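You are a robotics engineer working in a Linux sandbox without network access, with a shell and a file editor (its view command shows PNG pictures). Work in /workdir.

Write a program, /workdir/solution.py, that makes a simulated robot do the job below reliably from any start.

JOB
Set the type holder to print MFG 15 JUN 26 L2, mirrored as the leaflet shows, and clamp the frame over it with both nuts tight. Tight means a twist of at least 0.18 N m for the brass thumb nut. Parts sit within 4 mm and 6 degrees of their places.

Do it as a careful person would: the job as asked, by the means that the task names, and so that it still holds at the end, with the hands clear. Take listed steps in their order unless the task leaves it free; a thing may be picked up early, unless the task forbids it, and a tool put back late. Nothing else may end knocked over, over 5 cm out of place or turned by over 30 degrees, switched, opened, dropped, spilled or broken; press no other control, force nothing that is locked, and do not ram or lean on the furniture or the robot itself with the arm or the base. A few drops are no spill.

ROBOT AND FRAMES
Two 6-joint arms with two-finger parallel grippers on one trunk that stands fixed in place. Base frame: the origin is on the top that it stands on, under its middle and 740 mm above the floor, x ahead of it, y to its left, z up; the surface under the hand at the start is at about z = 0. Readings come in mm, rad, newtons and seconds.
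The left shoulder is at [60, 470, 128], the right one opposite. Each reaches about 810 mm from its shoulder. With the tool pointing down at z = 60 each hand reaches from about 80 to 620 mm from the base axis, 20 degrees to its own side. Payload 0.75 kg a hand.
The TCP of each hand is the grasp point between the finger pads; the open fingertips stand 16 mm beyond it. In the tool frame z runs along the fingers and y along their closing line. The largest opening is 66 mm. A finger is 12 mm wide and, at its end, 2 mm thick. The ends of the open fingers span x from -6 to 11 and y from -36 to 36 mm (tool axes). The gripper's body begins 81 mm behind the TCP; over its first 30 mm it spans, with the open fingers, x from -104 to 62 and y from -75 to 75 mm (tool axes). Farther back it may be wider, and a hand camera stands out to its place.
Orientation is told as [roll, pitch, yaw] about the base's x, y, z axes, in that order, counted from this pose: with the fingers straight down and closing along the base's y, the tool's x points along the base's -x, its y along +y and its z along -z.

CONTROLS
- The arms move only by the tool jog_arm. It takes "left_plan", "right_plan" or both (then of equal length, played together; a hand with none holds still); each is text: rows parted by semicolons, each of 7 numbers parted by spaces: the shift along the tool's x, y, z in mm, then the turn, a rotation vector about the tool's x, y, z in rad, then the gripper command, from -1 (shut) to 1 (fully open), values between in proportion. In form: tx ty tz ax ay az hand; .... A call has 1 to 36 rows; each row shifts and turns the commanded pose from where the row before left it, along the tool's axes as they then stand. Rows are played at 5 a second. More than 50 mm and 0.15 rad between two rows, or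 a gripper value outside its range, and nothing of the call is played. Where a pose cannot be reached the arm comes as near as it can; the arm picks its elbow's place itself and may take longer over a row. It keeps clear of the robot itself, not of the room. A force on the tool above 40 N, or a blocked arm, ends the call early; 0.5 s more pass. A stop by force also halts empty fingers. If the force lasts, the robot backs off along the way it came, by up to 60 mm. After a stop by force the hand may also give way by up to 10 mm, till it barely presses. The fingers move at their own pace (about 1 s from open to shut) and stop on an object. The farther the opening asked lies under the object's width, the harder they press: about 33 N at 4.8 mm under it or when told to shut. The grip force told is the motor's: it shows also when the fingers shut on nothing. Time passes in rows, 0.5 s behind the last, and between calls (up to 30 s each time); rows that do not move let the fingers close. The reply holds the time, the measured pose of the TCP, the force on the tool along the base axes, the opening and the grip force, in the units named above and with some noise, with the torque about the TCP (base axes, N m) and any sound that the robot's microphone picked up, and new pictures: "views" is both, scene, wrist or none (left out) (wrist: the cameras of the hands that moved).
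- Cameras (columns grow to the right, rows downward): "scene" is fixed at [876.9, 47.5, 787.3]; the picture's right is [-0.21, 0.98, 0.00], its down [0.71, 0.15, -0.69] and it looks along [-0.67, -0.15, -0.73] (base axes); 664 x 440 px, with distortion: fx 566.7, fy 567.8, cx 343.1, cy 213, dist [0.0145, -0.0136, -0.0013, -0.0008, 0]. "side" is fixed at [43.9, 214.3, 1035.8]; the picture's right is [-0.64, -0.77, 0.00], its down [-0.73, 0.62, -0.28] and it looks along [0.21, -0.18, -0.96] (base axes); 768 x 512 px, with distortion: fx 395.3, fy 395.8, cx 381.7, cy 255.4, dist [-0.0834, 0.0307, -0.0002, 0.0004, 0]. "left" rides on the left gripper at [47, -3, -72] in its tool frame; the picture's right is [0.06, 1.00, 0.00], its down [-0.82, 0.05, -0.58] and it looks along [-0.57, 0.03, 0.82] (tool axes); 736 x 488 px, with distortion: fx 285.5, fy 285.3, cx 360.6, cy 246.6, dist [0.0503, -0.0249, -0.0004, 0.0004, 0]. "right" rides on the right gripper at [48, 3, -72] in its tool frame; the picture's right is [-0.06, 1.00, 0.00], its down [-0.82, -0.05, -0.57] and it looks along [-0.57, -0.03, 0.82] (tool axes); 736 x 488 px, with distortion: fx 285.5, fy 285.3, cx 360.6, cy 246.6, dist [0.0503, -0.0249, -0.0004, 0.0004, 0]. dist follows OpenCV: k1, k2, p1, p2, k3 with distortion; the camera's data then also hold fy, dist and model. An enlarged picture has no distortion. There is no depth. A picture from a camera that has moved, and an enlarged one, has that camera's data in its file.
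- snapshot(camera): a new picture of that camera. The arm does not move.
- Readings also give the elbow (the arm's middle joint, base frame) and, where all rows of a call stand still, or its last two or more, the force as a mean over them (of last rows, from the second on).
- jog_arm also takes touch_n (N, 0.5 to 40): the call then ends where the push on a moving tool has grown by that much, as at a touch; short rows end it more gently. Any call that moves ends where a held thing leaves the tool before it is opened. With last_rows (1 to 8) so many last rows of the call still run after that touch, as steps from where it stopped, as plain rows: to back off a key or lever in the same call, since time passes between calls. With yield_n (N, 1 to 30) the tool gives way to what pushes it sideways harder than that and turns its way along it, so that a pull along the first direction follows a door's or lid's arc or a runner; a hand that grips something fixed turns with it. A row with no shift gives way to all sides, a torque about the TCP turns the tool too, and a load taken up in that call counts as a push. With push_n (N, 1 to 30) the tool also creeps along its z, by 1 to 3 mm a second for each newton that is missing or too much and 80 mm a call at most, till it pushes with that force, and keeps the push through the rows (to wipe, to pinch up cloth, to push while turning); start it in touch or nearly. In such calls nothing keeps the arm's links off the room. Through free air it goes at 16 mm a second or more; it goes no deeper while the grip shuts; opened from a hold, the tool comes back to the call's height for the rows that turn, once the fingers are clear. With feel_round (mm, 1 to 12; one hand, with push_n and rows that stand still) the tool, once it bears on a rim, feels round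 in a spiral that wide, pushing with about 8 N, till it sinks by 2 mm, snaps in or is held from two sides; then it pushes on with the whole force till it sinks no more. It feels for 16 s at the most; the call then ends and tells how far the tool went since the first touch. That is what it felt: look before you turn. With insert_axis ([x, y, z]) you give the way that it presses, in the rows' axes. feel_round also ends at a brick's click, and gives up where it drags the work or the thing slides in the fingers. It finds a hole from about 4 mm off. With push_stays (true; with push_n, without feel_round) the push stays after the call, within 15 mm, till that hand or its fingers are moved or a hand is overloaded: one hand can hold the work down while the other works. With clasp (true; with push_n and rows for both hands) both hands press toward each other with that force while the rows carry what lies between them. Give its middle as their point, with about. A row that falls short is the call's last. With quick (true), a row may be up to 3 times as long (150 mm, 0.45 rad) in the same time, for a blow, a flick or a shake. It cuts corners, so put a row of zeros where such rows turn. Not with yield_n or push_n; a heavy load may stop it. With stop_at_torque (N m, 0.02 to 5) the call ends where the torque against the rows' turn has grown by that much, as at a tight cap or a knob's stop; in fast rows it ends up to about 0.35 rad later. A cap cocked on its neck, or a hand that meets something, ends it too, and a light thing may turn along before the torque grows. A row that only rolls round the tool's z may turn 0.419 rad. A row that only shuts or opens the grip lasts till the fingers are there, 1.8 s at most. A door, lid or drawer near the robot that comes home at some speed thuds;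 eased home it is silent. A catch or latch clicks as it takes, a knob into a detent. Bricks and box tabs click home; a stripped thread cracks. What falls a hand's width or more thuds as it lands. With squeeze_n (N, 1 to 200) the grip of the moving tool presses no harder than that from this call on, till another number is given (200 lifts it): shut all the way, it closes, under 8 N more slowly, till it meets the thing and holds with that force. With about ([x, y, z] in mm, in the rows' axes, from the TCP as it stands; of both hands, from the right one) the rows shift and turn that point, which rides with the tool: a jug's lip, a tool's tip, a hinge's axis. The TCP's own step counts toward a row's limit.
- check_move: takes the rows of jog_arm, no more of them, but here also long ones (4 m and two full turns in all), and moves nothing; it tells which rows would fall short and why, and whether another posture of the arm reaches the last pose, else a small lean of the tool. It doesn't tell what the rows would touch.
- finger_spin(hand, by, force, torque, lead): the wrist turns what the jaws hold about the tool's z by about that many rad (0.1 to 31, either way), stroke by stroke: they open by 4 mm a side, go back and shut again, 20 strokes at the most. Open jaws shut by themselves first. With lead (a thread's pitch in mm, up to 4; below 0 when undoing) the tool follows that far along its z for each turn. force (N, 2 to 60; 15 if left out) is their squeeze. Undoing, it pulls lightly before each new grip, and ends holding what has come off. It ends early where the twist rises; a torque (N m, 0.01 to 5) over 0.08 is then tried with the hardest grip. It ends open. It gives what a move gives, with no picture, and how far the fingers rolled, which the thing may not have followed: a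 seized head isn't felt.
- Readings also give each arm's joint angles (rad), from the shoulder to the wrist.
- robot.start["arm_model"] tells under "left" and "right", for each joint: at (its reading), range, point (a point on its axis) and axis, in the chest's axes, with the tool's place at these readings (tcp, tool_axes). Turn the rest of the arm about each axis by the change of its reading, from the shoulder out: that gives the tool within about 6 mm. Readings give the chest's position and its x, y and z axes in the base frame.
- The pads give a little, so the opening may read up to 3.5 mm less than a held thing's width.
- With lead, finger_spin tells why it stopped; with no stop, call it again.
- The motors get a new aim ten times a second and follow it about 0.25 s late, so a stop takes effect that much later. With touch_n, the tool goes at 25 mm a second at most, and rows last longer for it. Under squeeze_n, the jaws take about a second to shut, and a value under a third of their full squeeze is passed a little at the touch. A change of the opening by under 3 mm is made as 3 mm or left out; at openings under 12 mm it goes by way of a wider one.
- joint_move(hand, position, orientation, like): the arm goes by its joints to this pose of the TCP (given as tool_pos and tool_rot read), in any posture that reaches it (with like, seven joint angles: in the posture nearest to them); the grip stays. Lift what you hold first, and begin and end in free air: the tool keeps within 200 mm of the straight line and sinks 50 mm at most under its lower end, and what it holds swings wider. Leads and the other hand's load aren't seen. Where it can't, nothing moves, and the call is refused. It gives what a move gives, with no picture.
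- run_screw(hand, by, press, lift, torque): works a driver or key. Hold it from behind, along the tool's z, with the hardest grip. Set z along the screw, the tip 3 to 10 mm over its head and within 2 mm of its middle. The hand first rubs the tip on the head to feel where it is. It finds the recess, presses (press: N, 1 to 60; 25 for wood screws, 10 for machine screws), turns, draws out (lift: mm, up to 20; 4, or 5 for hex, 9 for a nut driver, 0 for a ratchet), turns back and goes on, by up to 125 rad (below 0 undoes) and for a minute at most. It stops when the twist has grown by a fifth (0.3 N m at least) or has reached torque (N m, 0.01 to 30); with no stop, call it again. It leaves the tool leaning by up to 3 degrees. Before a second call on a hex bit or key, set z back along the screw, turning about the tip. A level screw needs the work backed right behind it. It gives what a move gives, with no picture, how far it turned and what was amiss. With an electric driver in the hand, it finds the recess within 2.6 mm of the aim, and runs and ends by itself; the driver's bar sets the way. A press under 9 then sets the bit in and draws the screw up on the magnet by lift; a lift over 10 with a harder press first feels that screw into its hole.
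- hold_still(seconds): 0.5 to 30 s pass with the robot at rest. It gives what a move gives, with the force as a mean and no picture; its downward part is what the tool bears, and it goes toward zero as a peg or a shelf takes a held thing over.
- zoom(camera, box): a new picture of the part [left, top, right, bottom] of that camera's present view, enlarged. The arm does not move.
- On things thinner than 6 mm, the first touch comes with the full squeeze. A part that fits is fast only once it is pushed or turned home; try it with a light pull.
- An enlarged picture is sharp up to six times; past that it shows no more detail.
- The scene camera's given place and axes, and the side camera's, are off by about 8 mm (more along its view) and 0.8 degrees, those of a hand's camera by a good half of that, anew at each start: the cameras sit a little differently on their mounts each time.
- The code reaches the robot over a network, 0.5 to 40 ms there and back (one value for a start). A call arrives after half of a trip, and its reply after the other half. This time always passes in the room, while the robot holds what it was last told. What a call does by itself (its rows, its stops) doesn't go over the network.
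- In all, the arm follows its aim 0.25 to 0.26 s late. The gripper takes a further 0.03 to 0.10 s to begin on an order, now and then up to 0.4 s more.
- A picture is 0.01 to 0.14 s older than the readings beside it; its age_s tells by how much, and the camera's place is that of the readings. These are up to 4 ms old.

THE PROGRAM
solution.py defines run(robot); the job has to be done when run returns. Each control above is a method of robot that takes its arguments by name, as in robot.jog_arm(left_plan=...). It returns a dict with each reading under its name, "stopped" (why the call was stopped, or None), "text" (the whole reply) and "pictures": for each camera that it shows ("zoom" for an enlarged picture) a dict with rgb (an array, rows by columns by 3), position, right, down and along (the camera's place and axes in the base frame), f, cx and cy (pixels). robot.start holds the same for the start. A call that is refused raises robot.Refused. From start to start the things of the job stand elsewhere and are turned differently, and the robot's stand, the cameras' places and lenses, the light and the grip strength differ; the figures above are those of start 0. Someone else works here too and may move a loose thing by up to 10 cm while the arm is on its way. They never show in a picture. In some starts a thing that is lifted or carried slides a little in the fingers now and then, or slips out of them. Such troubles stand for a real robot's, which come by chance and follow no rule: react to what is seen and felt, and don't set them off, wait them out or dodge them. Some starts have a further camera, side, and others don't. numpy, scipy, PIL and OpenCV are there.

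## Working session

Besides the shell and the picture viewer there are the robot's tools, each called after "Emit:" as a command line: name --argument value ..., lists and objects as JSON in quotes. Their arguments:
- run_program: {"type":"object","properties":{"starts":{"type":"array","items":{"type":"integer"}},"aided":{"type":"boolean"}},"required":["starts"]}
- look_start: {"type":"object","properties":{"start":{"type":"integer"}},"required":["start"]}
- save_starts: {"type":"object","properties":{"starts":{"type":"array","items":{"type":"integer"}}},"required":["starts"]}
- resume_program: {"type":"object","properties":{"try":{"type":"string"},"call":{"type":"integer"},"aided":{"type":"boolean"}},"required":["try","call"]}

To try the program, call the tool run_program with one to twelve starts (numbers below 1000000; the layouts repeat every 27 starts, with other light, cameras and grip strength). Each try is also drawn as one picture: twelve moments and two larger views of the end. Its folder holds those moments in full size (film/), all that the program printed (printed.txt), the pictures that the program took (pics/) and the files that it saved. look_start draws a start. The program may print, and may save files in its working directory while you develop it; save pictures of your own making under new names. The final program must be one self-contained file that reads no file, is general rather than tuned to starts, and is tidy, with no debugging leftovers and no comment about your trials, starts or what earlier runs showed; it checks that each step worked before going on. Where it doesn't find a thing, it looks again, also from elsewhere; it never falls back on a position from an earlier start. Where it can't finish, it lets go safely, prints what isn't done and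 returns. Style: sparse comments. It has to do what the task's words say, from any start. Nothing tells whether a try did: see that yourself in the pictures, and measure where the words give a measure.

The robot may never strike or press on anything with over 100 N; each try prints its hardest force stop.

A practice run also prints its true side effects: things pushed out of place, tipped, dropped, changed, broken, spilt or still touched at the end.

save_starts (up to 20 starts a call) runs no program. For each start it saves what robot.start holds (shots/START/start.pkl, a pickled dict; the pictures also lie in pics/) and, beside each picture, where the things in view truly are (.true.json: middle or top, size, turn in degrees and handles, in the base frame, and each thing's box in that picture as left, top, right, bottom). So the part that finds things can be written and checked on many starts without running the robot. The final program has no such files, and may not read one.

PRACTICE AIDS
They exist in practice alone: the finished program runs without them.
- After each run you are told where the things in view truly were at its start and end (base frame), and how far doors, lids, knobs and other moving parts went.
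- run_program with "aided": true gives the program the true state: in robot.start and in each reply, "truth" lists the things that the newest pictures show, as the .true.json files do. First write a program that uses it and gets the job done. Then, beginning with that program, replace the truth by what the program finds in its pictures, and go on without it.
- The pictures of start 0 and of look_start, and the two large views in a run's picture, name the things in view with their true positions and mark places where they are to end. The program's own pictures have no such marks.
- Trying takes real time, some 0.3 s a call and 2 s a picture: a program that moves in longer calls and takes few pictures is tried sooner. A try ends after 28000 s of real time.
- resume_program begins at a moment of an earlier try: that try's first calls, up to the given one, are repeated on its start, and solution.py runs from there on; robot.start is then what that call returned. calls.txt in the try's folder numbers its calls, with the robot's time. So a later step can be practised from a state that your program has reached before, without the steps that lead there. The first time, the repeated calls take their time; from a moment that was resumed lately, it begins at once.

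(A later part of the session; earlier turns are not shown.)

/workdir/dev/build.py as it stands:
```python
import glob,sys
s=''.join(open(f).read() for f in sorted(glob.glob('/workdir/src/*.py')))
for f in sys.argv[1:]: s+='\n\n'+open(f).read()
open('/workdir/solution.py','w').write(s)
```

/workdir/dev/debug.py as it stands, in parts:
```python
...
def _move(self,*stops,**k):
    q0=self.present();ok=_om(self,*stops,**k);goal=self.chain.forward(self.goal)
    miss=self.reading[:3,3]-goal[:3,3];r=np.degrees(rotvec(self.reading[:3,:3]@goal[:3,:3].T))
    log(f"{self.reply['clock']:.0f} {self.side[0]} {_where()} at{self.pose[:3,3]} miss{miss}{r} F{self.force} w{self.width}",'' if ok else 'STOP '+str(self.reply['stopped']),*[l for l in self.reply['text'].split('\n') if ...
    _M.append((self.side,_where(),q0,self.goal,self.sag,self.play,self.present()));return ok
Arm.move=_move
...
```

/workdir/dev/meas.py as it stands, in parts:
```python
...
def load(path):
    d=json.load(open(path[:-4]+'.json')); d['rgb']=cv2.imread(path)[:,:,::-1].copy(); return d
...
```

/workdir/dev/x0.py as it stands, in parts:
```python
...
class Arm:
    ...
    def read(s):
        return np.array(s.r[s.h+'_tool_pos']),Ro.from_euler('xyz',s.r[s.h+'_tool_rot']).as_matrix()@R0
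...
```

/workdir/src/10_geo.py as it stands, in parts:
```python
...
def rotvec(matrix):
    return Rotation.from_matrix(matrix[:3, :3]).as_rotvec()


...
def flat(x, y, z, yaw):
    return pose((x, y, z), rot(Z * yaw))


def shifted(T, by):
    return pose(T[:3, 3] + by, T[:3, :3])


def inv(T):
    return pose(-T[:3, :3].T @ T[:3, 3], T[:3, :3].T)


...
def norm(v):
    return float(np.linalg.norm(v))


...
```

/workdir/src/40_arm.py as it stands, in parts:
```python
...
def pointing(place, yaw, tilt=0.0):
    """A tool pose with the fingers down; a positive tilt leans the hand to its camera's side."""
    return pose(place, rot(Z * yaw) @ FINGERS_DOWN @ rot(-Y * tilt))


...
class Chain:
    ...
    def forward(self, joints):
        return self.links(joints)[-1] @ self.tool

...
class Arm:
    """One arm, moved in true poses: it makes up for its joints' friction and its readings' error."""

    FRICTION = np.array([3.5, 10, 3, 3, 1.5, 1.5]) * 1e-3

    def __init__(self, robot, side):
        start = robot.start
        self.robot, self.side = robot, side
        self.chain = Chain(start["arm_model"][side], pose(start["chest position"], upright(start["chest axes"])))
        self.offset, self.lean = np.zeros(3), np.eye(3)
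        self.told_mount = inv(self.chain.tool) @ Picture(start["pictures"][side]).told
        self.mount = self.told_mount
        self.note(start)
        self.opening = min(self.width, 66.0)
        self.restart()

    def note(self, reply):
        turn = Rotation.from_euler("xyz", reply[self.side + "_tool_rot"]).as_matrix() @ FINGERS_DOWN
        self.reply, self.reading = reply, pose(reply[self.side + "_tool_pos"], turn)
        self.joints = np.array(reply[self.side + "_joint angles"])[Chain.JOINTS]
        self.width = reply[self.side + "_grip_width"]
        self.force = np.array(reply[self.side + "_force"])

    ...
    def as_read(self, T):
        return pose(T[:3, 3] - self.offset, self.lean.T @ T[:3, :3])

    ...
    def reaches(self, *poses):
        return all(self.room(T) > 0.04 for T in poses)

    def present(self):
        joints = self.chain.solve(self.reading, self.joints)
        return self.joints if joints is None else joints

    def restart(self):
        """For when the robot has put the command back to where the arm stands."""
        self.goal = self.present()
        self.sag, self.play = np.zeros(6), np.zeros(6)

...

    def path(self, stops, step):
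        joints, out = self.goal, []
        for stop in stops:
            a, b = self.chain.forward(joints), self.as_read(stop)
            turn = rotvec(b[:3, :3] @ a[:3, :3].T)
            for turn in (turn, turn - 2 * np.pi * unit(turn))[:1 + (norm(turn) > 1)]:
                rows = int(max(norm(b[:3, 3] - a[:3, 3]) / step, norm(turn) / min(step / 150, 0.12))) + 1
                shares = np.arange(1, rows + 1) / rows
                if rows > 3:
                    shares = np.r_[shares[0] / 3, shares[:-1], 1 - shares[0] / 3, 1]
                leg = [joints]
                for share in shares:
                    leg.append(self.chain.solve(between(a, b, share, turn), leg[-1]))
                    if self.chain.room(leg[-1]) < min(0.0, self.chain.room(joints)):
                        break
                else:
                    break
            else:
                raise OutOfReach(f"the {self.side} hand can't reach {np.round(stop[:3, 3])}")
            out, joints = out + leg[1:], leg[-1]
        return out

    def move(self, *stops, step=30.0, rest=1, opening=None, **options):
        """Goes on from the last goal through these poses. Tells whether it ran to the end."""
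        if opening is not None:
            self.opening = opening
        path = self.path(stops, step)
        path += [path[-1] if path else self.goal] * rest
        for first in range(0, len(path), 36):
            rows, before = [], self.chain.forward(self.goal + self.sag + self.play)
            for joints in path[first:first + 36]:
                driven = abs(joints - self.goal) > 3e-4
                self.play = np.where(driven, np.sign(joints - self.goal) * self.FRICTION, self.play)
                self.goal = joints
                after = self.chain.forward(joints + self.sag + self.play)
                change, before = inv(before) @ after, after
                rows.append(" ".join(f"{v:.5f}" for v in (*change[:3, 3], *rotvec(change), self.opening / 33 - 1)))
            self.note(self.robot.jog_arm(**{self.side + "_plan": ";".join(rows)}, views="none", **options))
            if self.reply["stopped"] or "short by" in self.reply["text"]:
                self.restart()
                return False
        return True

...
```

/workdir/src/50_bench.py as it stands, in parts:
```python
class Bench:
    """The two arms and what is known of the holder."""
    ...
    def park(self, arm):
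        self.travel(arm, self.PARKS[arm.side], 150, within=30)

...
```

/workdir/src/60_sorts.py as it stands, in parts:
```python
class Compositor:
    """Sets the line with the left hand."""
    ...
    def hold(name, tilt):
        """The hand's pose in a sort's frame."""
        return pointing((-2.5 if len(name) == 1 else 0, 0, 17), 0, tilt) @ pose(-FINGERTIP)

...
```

View /workdir/tmp/a.png

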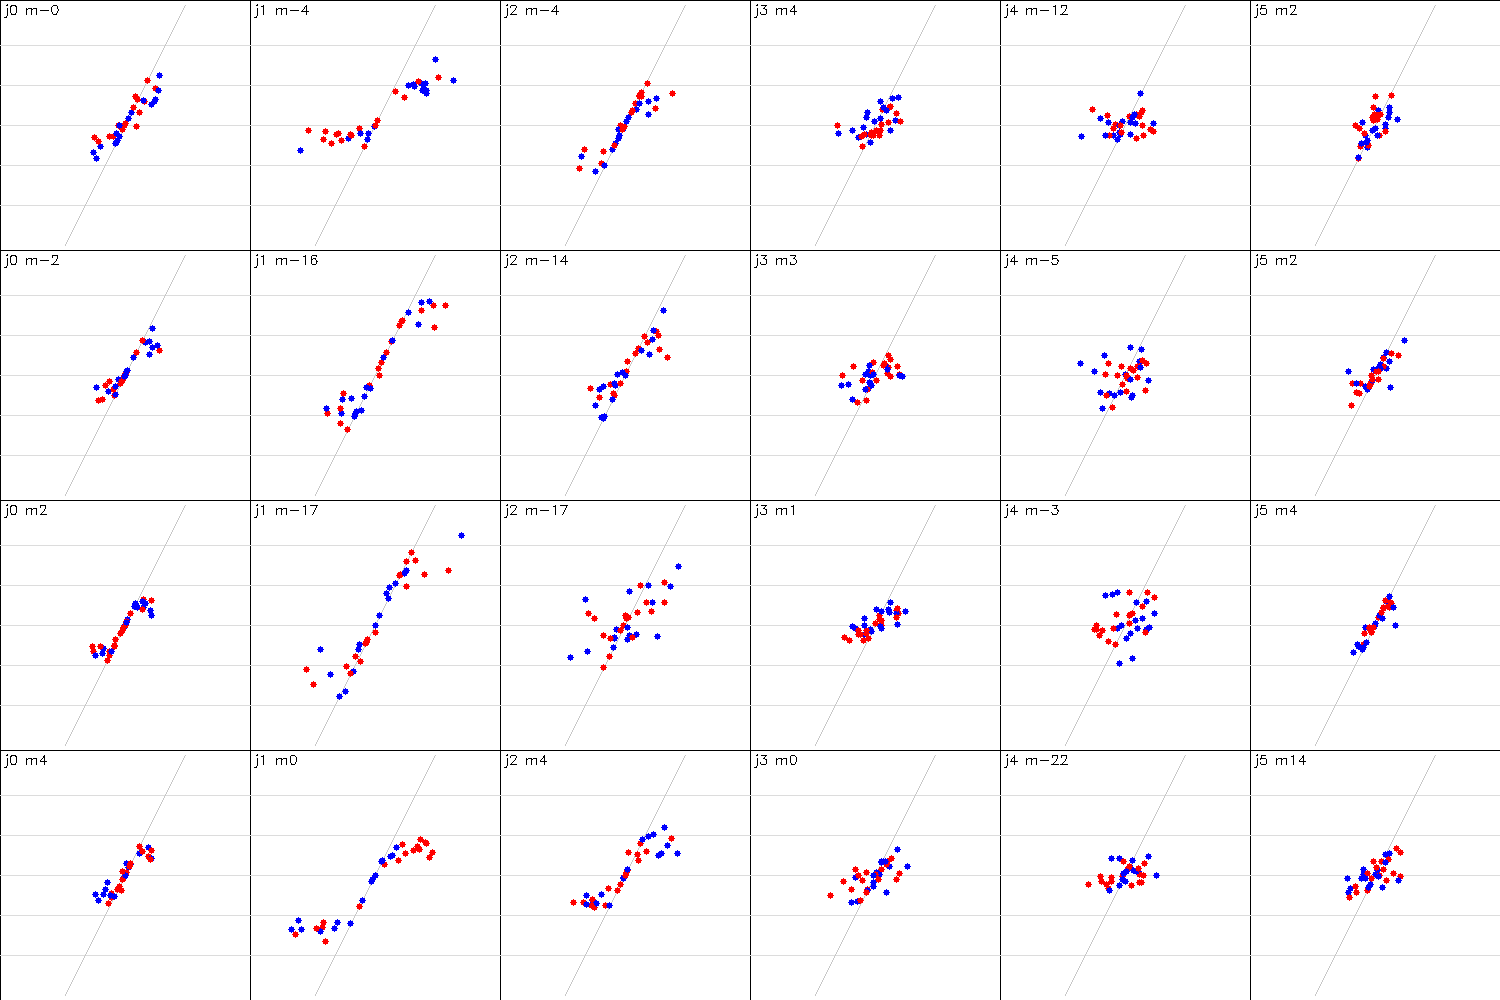

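```bash
cd /workdir; python3 - <<'E'
s=open('src/40_arm.py').read()
s=s.replace('''    FRICTION = np.array([3.5, 10, 3, 3, 1.5, 1.5]) * 1e-3

''','')
s=s.replace('''        self.opening = min(self.width, 66.0)
        self.restart()
''','''        self.opening = min(self.width, 66.0)
        self.restart()
''')
a=s.index('    def restart(self)');b=s.index('    def path(self')
s=s[:a]+'''    def friction(self, joints):
        """How far each joint trails its command; at the shoulder that grows with the load."""
        out = norm((self.chain.forward(joints)[:3, 3] - self.chain.shoulder)[:2]) / 550
        return np.array([4.5, 3 + 9.5 * out ** 1.5, 6.5, 2.5, 1, 3]) * 1e-3

    def restart(self):
        """For when the robot has put the command back to where the arm stands."""
        self.goal = self.driven = self.present()
        self.sag, self.play = np.zeros(6), np.zeros(6)

    def rebase(self):
        """For when the hand is free: what it trails its goal by is taken as sag."""
        now = self.present()
        self.sag, self.goal, self.driven = self.sag + self.driven - now, now, now

    def command(self):
        return self.chain.forward(self.driven + self.sag + self.play)

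    def row(self, before, after):
        change = inv(before) @ after
        return " ".join(f"{v:.5f}" for v in (*change[:3, 3], *rotvec(change), self.opening / 33 - 1))

    def can_go(self, *stops):
        """Whether the arm gets through these poses without meeting the robot."""
        if not self.reaches(*stops):
            return False
        poses = [self.chain.forward(self.goal)] + [self.as_read(T) for T in stops]
        plan = ";".join(self.row(a, b) for a, b in zip(poses, poses[1:]))
        self.checked = self.robot.check_move(**{self.side + "_plan": plan})["text"]
        return "short" not in self.checked

'''+s[b:]
a=s.index('            rows, before = [], self.chain.forward');b=s.index('            self.note(self.robot.jog_arm')
s=s[:a]+'''            rows = []
            for joints in path[first:first + 36]:
                before, step = self.command(), joints - self.driven
                moves = (abs(step) > 1.5e-3) | (step * self.play > 0)
                self.play = np.where(moves, np.sign(step) * self.friction(joints), self.play)
                self.goal, self.driven = joints, np.where(moves, joints, self.driven)
                rows.append(self.row(before, self.command()))
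'''+s[b:]
open('src/40_arm.py','w').write(s)
s=open('dev/debug.py').read()
s=s.replace("q0,self.goal,self.sag","q0,self.driven,self.sag")
open('dev/debug.py','w').write(s)
E
python3 - <<'E'
import json,glob,numpy as np,pickle
S={};N=set()
for s in range(27):
    for f in glob.glob(f'/workdir/shots/{s}/pics/*.true.json'):
        for t in json.load(open(f))['things']:
            if t['name'].endswith('type') and t['name'].split()[-2] not in('july','exp','three','seven'): S[s,*t['centre'][:2]]=(t['name'],t['yaw'])
            if 'nut' in t['name']: N.add((s,*t['centre'][:2]))
L=sorted((round(np.hypot(k[1]-60,k[2]-470)),k,v) for k,v in S.items());print(L[:9])
print(sorted((round(np.hypot(k[1]-60,k[2]+470)),k) for k in N)[:6]);print(sorted((round(np.hypot(k[1],k[2])),k) for k in N)[:6])
print(sorted((round(np.hypot(k[1],k[2])),k,v) for k,v in S.items())[:3])
E
cat > dev/e5.py <<'E'
def run(robot):
    b=Bench(robot);L,R=b.left,b.right;b.park(R);b.park(L)
    for x,y,yaw in ((175,347,-111),(130,330,-90),(51,273,-57)):
      S=flat(x,y,4,np.radians(yaw));L.opening=36
      for turn in (0,np.pi,np.pi/2,-np.pi/2):
        res=''
        for tilt in (-0.3,-0.15,0,0.1,0.2,0.3):
            G=S@flat(0,0,0,turn)@Compositor.hold('2',tilt)
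            if not L.reaches(G,shifted(G,Z*60)): res+='r';continue
            res+='Y' if L.can_go(shifted(G,Z*60),G) else 'n'
            if turn==0 and tilt in (0,0.3) and x==175:print(L.checked[:400])
        print(x,y,round(np.degrees(turn)),res)
    for x,y in ((107,-340),(167,-397),(34,-262),(100,-110)):
        res=''
        for yaw in np.radians(range(-180,180,30)):
            G=pointing((x,y,18),yaw)
            res+='r' if not R.reaches(G,shifted(G,Z*60)) else 'Y' if R.can_go(shifted(G,Z*100),G) else 'n'
        print('nut',x,y,res)
E
python3 dev/build.py dev/e5.py dev/debug.py
```

```text
[(158, (21, 89.0, 315.0), ('figure two type', -72.0)), (160, (21, 142.0, 333.0), ('june type', -72.0)), (165, (13, 145.0, 329.0), ('figure two type', -74.0)), (168, (11, 175.0, 347.0), ('figure two type', -111.0)), (169, (14, 172.0, 344.0), ('figure two type', -80.0)), (170, (8, 116.0, 310.0), ('figure two type', -94.0)), (171, (1, 85.0, 301.0), ('figure two type', -73.0)), (171, (1, 138.0, 318.0), ('june type', -73.0)), (171, (7, 97.0, 303.0), ('june type', -57.0))]
[(130, (5, 167.0, -397.0)), (138, (22, 107.0, -340.0)), (140, (9, 159.0, -371.0)), (146, (6, 152.0, -356.0)), (195, (0, 166.0, -306.0)), (210, (1, 34.0, -262.0))]
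[(109, (19, 109.0, 0.0)), (152, (2, 150.0, 26.0)), (154, (8, 154.0, 1.0)), (167, (25, 96.0, -137.0)), (177, (15, 125.0, -125.0)), (189, (12, 55.0, -181.0))]
[(208, (8, 160.0, 133.0), ('figure five type', -94.0)), (210, (7, 115.0, 176.0), ('figure one type', -57.0)), (212, (0, 135.0, 163.0), ('figure one type', -81.0))]
```

Emit:
run_program --starts '[11]'

```text
start 11: the program ran to its end; ended at 7 s after 119 calls; force stops 0; side effects: none; picture: runs/013_start11/film.png
truly, at the start (base frame, mm): mfg type middle [259.0, 252.0, 19.0], turned -111.0 degrees; figure one type middle [134.0, 238.0, 19.0], turned -111.0 degrees; figure five type middle [165.0, 164.0, 19.0], turned -111.0 degrees; june type middle [227.0, 327.0, 19.0], turned -111.0 degrees; figure two type middle [175.0, 347.0, 19.0], turned -111.0 degrees; figure six type middle [218.0, 144.0, 19.0], turned -111.0 degrees; letter l type middle [207.0, 272.0, 19.0], turned -111.0 degrees; figure two type middle [238.0, 198.0, 19.0], turned -111.0 degrees; clamp frame middle [263.0, -333.0, 17.0], turned -81.0 degrees; brass thumb nut middle [174.0, -79.0, 6.0], turned -83.0 degrees; brass thumb nut middle [298.0, -74.0, 6.0], turned -166.0 degrees; sealed box carton middle [550.0, -490.0, 65.0], turned -86.0 degrees; figure three type middle [280.0, 307.0, 19.0], turned -111.0 degrees; frame rest middle [263.0, -333.0, 7.0], turned -81.0 degrees; type case middle [196.0, 245.0, 6.0], turned -111.0 degrees; figure seven type middle [154.0, 292.0, 19.0], turned -111.0 degrees
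truly, at the end (base frame, mm): mfg type middle [259.0, 252.0, 19.0], turned -111.0 degrees; figure one type middle [134.0, 238.0, 19.0], turned -111.0 degrees; figure five type middle [165.0, 164.0, 19.0], turned -111.0 degrees; june type middle [227.0, 327.0, 19.0], turned -111.0 degrees; figure two type middle [175.0, 347.0, 19.0], turned -111.0 degrees; figure six type middle [218.0, 144.0, 19.0], turned -111.0 degrees; letter l type middle [207.0, 272.0, 19.0], turned -111.0 degrees; figure two type middle [238.0, 198.0, 19.0], turned -111.0 degrees; clamp frame middle [263.0, -333.0, 17.0], turned -81.0 degrees; brass thumb nut middle [174.0, -79.0, 6.0], turned -83.0 degrees; brass thumb nut middle [298.0, -74.0, 6.0], turned -166.0 degrees; figure three type middle [280.0, 307.0, 19.0], turned -111.0 degrees; frame rest middle [263.0, -333.0, 7.0], turned -81.0 degrees; figure seven type middle [154.0, 292.0, 19.0], turned -111.0 degrees; type case middle [196.0, 245.0, 6.0], turned -111.0 degrees; july type middle [186.0, 218.0, 19.0], turned -111.0 degrees
left hand would fall short: row 2 (row 2: the arm would meet the robot's body; short by 16.0 mm and 0.0 rad; no clear posture reaches the last pose from here; it does with the tool turned by [0.087, 0.244, 0.0] rad about the base axes)
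left hand would fall short: row 2 (row 2: the arm would meet the robot's body; short by 34.0 mm and 0.0 rad; no clear posture reaches the last pose from here; it does with the tool turned by [0.192, 0.471, -0.157] rad about the base axes)
175 347 0 YYnnnn
175 347 180 nnnnYY
175 347 90 YYYYnn
175 347 -90 nYYYYY
130 330 0 YYYYnn
130 330 180 nnYYYY
130 330 90 nnnnnn
130 330 -90 nnnnnn
51 273 0 YYYYYY
51 273 180 nnnnnn
51 273 90 YYYYYY
51 273 -90 YYYYYY
nut 107 -340 nnnnnnnnnnnn
nut 167 -397 nrnnnnnnnnnn
nut 34 -262 YYnrYYYYYYYY
nut 100 -110 YYnrYYYYYYYY
```

```bash
cd /workdir && ls && ls src dev runs && wc -l src/* && cat src/00* src/10_geo.py src/20_pic.py
```

```text
dev
pics
runs
shots
solution.py
src
start0
tmp
dev:
build.py
debug.py
e1.py
e2.py
e3.py
e4.py
e5.py
f1.py
f2.py
j1.py
lib.py
m1.py
m2.py
m3.py
m4.py
m5.py
m6.py
m7.py
meas.py
s1.py
s2.py
s3.py
s4.py
t1.py
t2.py
t3.py
x0.py

runs:
002_start1
004_start0
005_start0
006_start0
007_start0
008_start0
009_start1
009_start11
009_start16
009_start7
010_start0
011_start11
012_start16
013_start11

src:
10_geo.py
20_pic.py
30_models.py
35_find.py
40_arm.py
50_bench.py
60_sorts.py
   71 src/10_geo.py
  211 src/20_pic.py
  198 src/30_models.py
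  132 src/35_find.py
  237 src/40_arm.py
   76 src/50_bench.py
  137 src/60_sorts.py
 1062 total
"""Sets MFG 15 JUN 26 L2 in the type holder, lays the frame over it and tightens both nuts.

Lengths are in mm and angles in rad; a pose is a 4 x 4 matrix. A part's x runs along the
line of type towards its first word, its y away from the label and its z up.
"""
from functools import lru_cache

import cv2
import numpy as np
from scipy.spatial.transform import Rotation

X, Y, Z = np.eye(3)
FINGERS_DOWN = np.diag([-1.0, 1.0, -1.0])
TABLE_LOW, TABLE_SIZE = (-40, -560), (600, 1080)


def rot(vector):
    return cv2.Rodrigues(np.asarray(vector, float))[0]


def rotvec(matrix):
    return Rotation.from_matrix(matrix[:3, :3]).as_rotvec()


def pose(place=(0, 0, 0), turn=np.eye(3)):
    T = np.eye(4)
    T[:3, :3], T[:3, 3] = turn, place
    return T


def flat(x, y, z, yaw):
    return pose((x, y, z), rot(Z * yaw))


def shifted(T, by):
    return pose(T[:3, 3] + by, T[:3, :3])


def inv(T):
    return pose(-T[:3, :3].T @ T[:3, 3], T[:3, :3].T)


def carry(T, points):
    return np.asarray(points, float) @ T[:3, :3].T + T[:3, 3]


def yaw_of(T):
    return np.arctan2(T[1, 0], T[0, 0])


def wrap(angle, period=2 * np.pi):
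    return (angle + period / 2) % period - period / 2


def norm(v):
    return float(np.linalg.norm(v))


def unit(v):
    return v / np.maximum(np.linalg.norm(v, axis=-1, keepdims=True), 1e-9)


def upright(axes):
    u, _, v = np.linalg.svd(np.array(axes, float).T)
    return u @ v


def levelling(up):
    """The smallest turn that brings the direction up onto z."""
    axis = np.cross(up, Z)
    return rot(unit(axis) * np.arctan2(norm(axis), up[2]))


class Picture:
    """An undistorted picture, its camera's pose and a mask of what can be seen in it."""

    def __init__(self, data, camera=None):
        self.K = np.array([[data["f"], 0, data["cx"]], [0, data.get("fy", data["f"]), data["cy"]], [0, 0, 1.0]])
        rgb = np.ascontiguousarray(data["rgb"], np.uint8)
        self.h, self.w = rgb.shape[:2]
        self.free = np.ones((self.h, self.w), np.uint8)
        if data.get("dist") is not None:
            maps = cv2.initUndistortRectifyMap(self.K, np.array(data["dist"], float), None, self.K,
                                               (self.w, self.h), cv2.CV_32FC1)
            rgb = cv2.remap(rgb, *maps, cv2.INTER_CUBIC, borderMode=cv2.BORDER_REPLICATE)
            self.free = cv2.remap(self.free, *maps, cv2.INTER_NEAREST)
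        self.rgb = rgb
        self.soft = cv2.GaussianBlur(rgb.astype(np.float32), (0, 0), 0.8)
        self.told = pose(data["position"], upright([data["right"], data["down"], data["along"]]))
        self.camera = self.told if camera is None else camera
        self._distances = None

    @property
    def eye(self):
        return self.camera[:3, 3]

    def pixels(self, points):
        c = carry(inv(self.camera), points)
        return c[..., :2] / np.maximum(c[..., 2:], 1.0) * np.diag(self.K)[:2] + self.K[:2, 2]

    def on_level(self, pixels, z):
        xy = (np.asarray(pixels, float) - self.K[:2, 2]) / np.diag(self.K)[:2]
        rays = np.concatenate([xy, np.ones_like(xy[..., :1])], -1) @ self.camera[:3, :3].T
        return self.eye + rays * (z - self.eye[2]) / np.minimum(rays[..., 2:], -1e-3)

    def scale(self, point):
        """Pixels to the millimetre at that point."""
        return self.K[0, 0] / max(carry(inv(self.camera), point)[2], 20.0)

    def shows(self, pixels, margin=3, free=None):
        u, v = np.moveaxis(np.rint(np.clip(pixels, -9, 9999)).astype(int), -1, 0)
        inside = (u >= margin) & (v >= margin) & (u < self.w - margin) & (v < self.h - margin)
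        free = self.free if free is None else free
        return inside & (free[np.clip(v, 0, self.h - 1), np.clip(u, 0, self.w - 1)] > 0)

    def without(self, *bodies, grow=3):
        """The mask of what can be seen past these convex bodies, each given by its corners."""
        free = self.free.copy()
        for corners in bodies:
            blank(free, cv2.convexHull(np.clip(self.pixels(corners), -5000, 5000).astype(np.int32)), grow)
        return free

    def sample(self, pixels, image=None):
        p = np.asarray(pixels, np.float32)
        grid = p.reshape(-1, p.shape[-2], 2)
        out = cv2.remap(self.soft if image is None else image, grid, None, cv2.INTER_LINEAR,
                        borderMode=cv2.BORDER_REPLICATE)
        return out.reshape(p.shape[:-1] + out.shape[2:])

    def from_above(self, image, z, scale, hidden=0.0):
        """The image laid on the table's level z; a pixel's column and row are its x and y."""
        x, y = (np.arange(0, size * scale, dtype=np.float32) / scale + low for low, size in zip(TABLE_LOW, TABLE_SIZE))
        M = (self.K @ inv(self.camera)[:3]).astype(np.float32)
        u, v, depth = (m[0] * x + (m[1] * y + m[2] * np.float32(z) + m[3])[:, None] for m in M)
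        depth = np.maximum(depth, np.float32(1e-3))
        maps = np.clip(u / depth, -9, 9999), np.clip(v / depth, -9, 9999)
        seen = cv2.remap(self.free, *maps, cv2.INTER_NEAREST) > 0
        return np.where(seen, cv2.remap(image, *maps, cv2.INTER_LINEAR), np.float32(hidden)), seen

    def tint(self, weights):
        """A weighted sum of red, green and blue, as a share of the brightness."""
        return self.soft @ np.array(weights, np.float32) / (self.soft.max(2) + 30)

    def distances(self):
        """For eight directions, each pixel's distance to an edge that faces that way."""
        if self._distances is None:
            image = cv2.GaussianBlur(self.soft, (0, 0), 0.7)
            gx, gy = cv2.Sobel(image, -1, 1, 0), cv2.Sobel(image, -1, 0, 1)
            best = (gx * gx + gy * gy).argmax(2)[..., None]
            gx, gy = np.take_along_axis(gx, best, 2)[..., 0], np.take_along_axis(gy, best, 2)[..., 0]
            low = float(np.clip(2.5 * np.median(np.hypot(gx, gy)), 10, 24))
            edges = cv2.Canny((gx * 8).astype(np.int16), (gy * 8).astype(np.int16), low * 8, low * 16,
                              L2gradient=True) > 0
            facing = np.arctan2(gy, gx)
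            self._distances = np.stack([
                cv2.distanceTransform((~(edges & (abs(wrap(facing - k * np.pi / 8, np.pi)) < 0.33))).astype(np.uint8),
                                      cv2.DIST_L2, 3) for k in range(8)])
        return self._distances

    def edge_offsets(self, pixels, normals, reach):
        """How far along each normal the likeliest edge lies, and its contrast."""
        steps = np.arange(-reach - 1, reach + 1.01, 0.5)
        line = pixels[:, None] + steps[:, None] * normals[:, None]
        along = (normals[:, ::-1] * [1, -1])[:, None]
        profile = sum(self.sample(line + k * along) for k in (-1.5, 0, 1.5)) / 3
        slope = np.linalg.norm(profile[:, 2:] - profile[:, :-2], axis=2)
        before, here, after, steps = slope[:, :-2], slope[:, 1:-1], slope[:, 2:], steps[2:-2]
        peaks = np.where((here >= before) & (here > after), here, 0)
        pick = np.arange(len(pixels)), (np.sqrt(peaks) * np.exp(-(steps / reach) ** 2)).argmax(1)
        curve = np.minimum(before[pick] - 2 * here[pick] + after[pick], -1e-6)
        return steps[pick[1]] + np.clip(0.25 * (before[pick] - after[pick]) / curve, -0.5, 0.5), peaks[pick]


def blank(mask, outline, grow):
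    outline = np.asarray(outline, np.int32).reshape(-1, 1, 2)
    cv2.fillPoly(mask, [outline], 0)
    cv2.polylines(mask, [outline], True, 0, 2 * grow + 1)


class Fit:
    """Fits a part's pose to the edges in a picture.

    model(eye) gives the part's visible edges for an eye in the part's frame. The pose may
    differ from the guess by about spread: shifts and turns in the part's axes, about pivot.
    """

    def __init__(self, picture, model, guess, spread, pivot=(0, 0, 0), free=None):
        self.picture, self.model, self.spread = picture, model, np.array(spread, float)
        self.free = picture.free if free is None else free
        self.pivot, self.guess = np.array(pivot, float), guess
        self.rng = np.random.default_rng(0)
        self.pose, self.score, self.count, self.error = guess, 0.0, 0, self.spread

    def moved(self, change):
        return self.guess @ pose(self.pivot + change[:3], rot(change[3:])) @ pose(-self.pivot)

    def points(self, change, most, visible=True):
        T, picture = self.moved(change), self.picture
        edges = np.array(self.model(carry(inv(T), picture.eye)), float)
        ends = picture.pixels(carry(T, edges))
        counts = np.clip(np.linalg.norm(ends[:, 1] - ends[:, 0], axis=1) / 4, 1, 80).astype(int)
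        which = np.repeat(np.arange(len(edges)), counts)
        share = np.concatenate([(np.arange(n) + 1) / (n + 1) for n in counts])[:, None]
        along = edges[which, 1] - edges[which, 0]
        points = edges[which, 0] + share * along
        pixels = picture.pixels(carry(T, points))
        tangents = unit(picture.pixels(carry(T, points + 0.01 * unit(along))) - pixels)
        keep = np.flatnonzero(picture.shows(pixels, 4, self.free) | (not visible))
        if len(keep) > most:
            weight = np.cumsum(counts[which[keep]] ** -0.5)
            keep = keep[np.unique(np.searchsorted(weight, (np.arange(most) + 0.5) / most * weight[-1]))]
        return points[keep], pixels[keep], tangents[keep, ::-1] * [1, -1]

    def projected(self, points, changes):
        M = self.picture.K @ inv(self.picture.camera)[:3] @ self.guess
        turns = M[:, :3] @ Rotation.from_rotvec(changes[:, 3:]).as_matrix()
        shifts = (self.pivot + changes[:, :3]) @ M[:, :3].T + M[:, 3]
        c = (points - self.pivot).astype(np.float32) @ turns.transpose(0, 2, 1).astype(np.float32)
        c += shifts[:, None].astype(np.float32)
        return c[..., :2] / np.maximum(c[..., 2:], 1.0)

    def misfit(self, points, normals, changes, cap):
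        picture = self.picture
        pixels = self.projected(points, changes)
        u = np.clip(pixels[..., 0] + 0.5, 0, picture.w - 1).astype(int)
        v = np.clip(pixels[..., 1] + 0.5, 0, picture.h - 1).astype(int)
        facing = np.rint(np.arctan2(normals[:, 1], normals[:, 0]) * 8 / np.pi).astype(int) % 8
        cost = np.minimum(picture.distances()[facing, v, u] / cap, 1)
        hidden = (self.free[v, u] == 0) | (u % (picture.w - 1) == 0) | (v % (picture.h - 1) == 0)
        return np.where(hidden, 0.7, cost).mean(1) + 0.002 * ((changes / self.spread) ** 2).sum(1)

    def search(self, starts=5):
        """Tries a grid of shifts and yaws, follows up the best and refines the winner."""
        points, _, normals = self.points(np.zeros(6), 110)
        if len(points) < 8:
            return self
        probe = self.projected(points, np.vstack([np.zeros(6), np.diag(self.spread) * 0.01]))
        travel = np.linalg.norm(probe[1:] - probe[0], axis=2).mean(1) * 100 + 1e-3
        gridded = [0, 1, 5]
        cap = max(3.0, (np.prod(np.maximum(4 * travel[gridded], 4)) / 6000) ** (1 / 3))
        sides = [np.linspace(-2, 2, 2 * int(2 * travel[k] / cap + 0.5) + 1) * self.spread[k] * (4 * travel[k] >= cap)
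                 for k in gridded]
        grid = np.zeros((int(np.prod([len(s) for s in sides])), 6))
        grid[:, gridded] = np.stack(np.meshgrid(*sides), -1).reshape(-1, 3)
        cost = self.misfit(points, normals, grid, 1.5 * cap)
        step = self.spread * np.minimum(cap / travel, 1)
        found = []
        for _ in range(starts):
            if np.isfinite(cost.min()):
                start = grid[cost.argmin()]
                found.append(self.descend(points, normals, start, step, cap))
                cost[(abs(grid - start) / step).max(1) < 1.7] = np.inf
        return self.refine(min(found, key=lambda f: f[0])[1])

    def descend(self, points, normals, change, step, cap):
        cover = np.diag(step * [1, 1, 1.5, 1.5, 1.5, 1]) ** 2
        for limit in np.geomspace(1.5 * cap, 2.5, 7):
            cloud = np.vstack([change, self.rng.multivariate_normal(change, cover, 250, method="cholesky")])
            cost = self.misfit(points, normals, cloud, limit)
            best = cloud[np.argsort(cost)[:25]]
            change, cover = (best[0] + best.mean(0)) / 2, 1.3 * np.cov(best.T) + 0.1 * cover
        return cost.min(), change

    def refine(self, change=np.zeros(6), reaches=(4, 3, 2, 2)):
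        for reach in reaches:
            points, pixels, normals = self.points(change, 500)
            if len(points) < 8:
                return self
            offsets, contrast = self.picture.edge_offsets(pixels, normals, reach)
            nudges = np.diag([0.1, 0.1, 0.1, 0.002, 0.002, 0.002])
            moves = self.projected(points, change + nudges) - self.projected(points, change - nudges)
            J = (moves * normals).sum(2).T / (2 * np.diag(nudges))
            step, prior = np.zeros(6), np.diag(self.spread ** -2.0)
            for width in (reach / 2, reach / 3, reach / 4, reach / 5):
                weights = np.clip(contrast / 4 - 0.5, 0, 1) / (1 + ((offsets - J @ step) / width) ** 2) ** 2
                H = J.T @ (J * weights[:, None]) + prior
                step = np.linalg.solve(H, J.T @ (weights * offsets) - prior @ change)
            change = change + step
        agree = (abs(offsets - J @ step) < 0.9) & (contrast > 2.5)
        self.change, self.pose, self.error = change, self.moved(change), np.sqrt(np.diag(np.linalg.inv(H)))
        self.score, self.count = float(agree.mean()), int(agree.sum())
        return selfcat: 'src/00*': No such file or directory
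```

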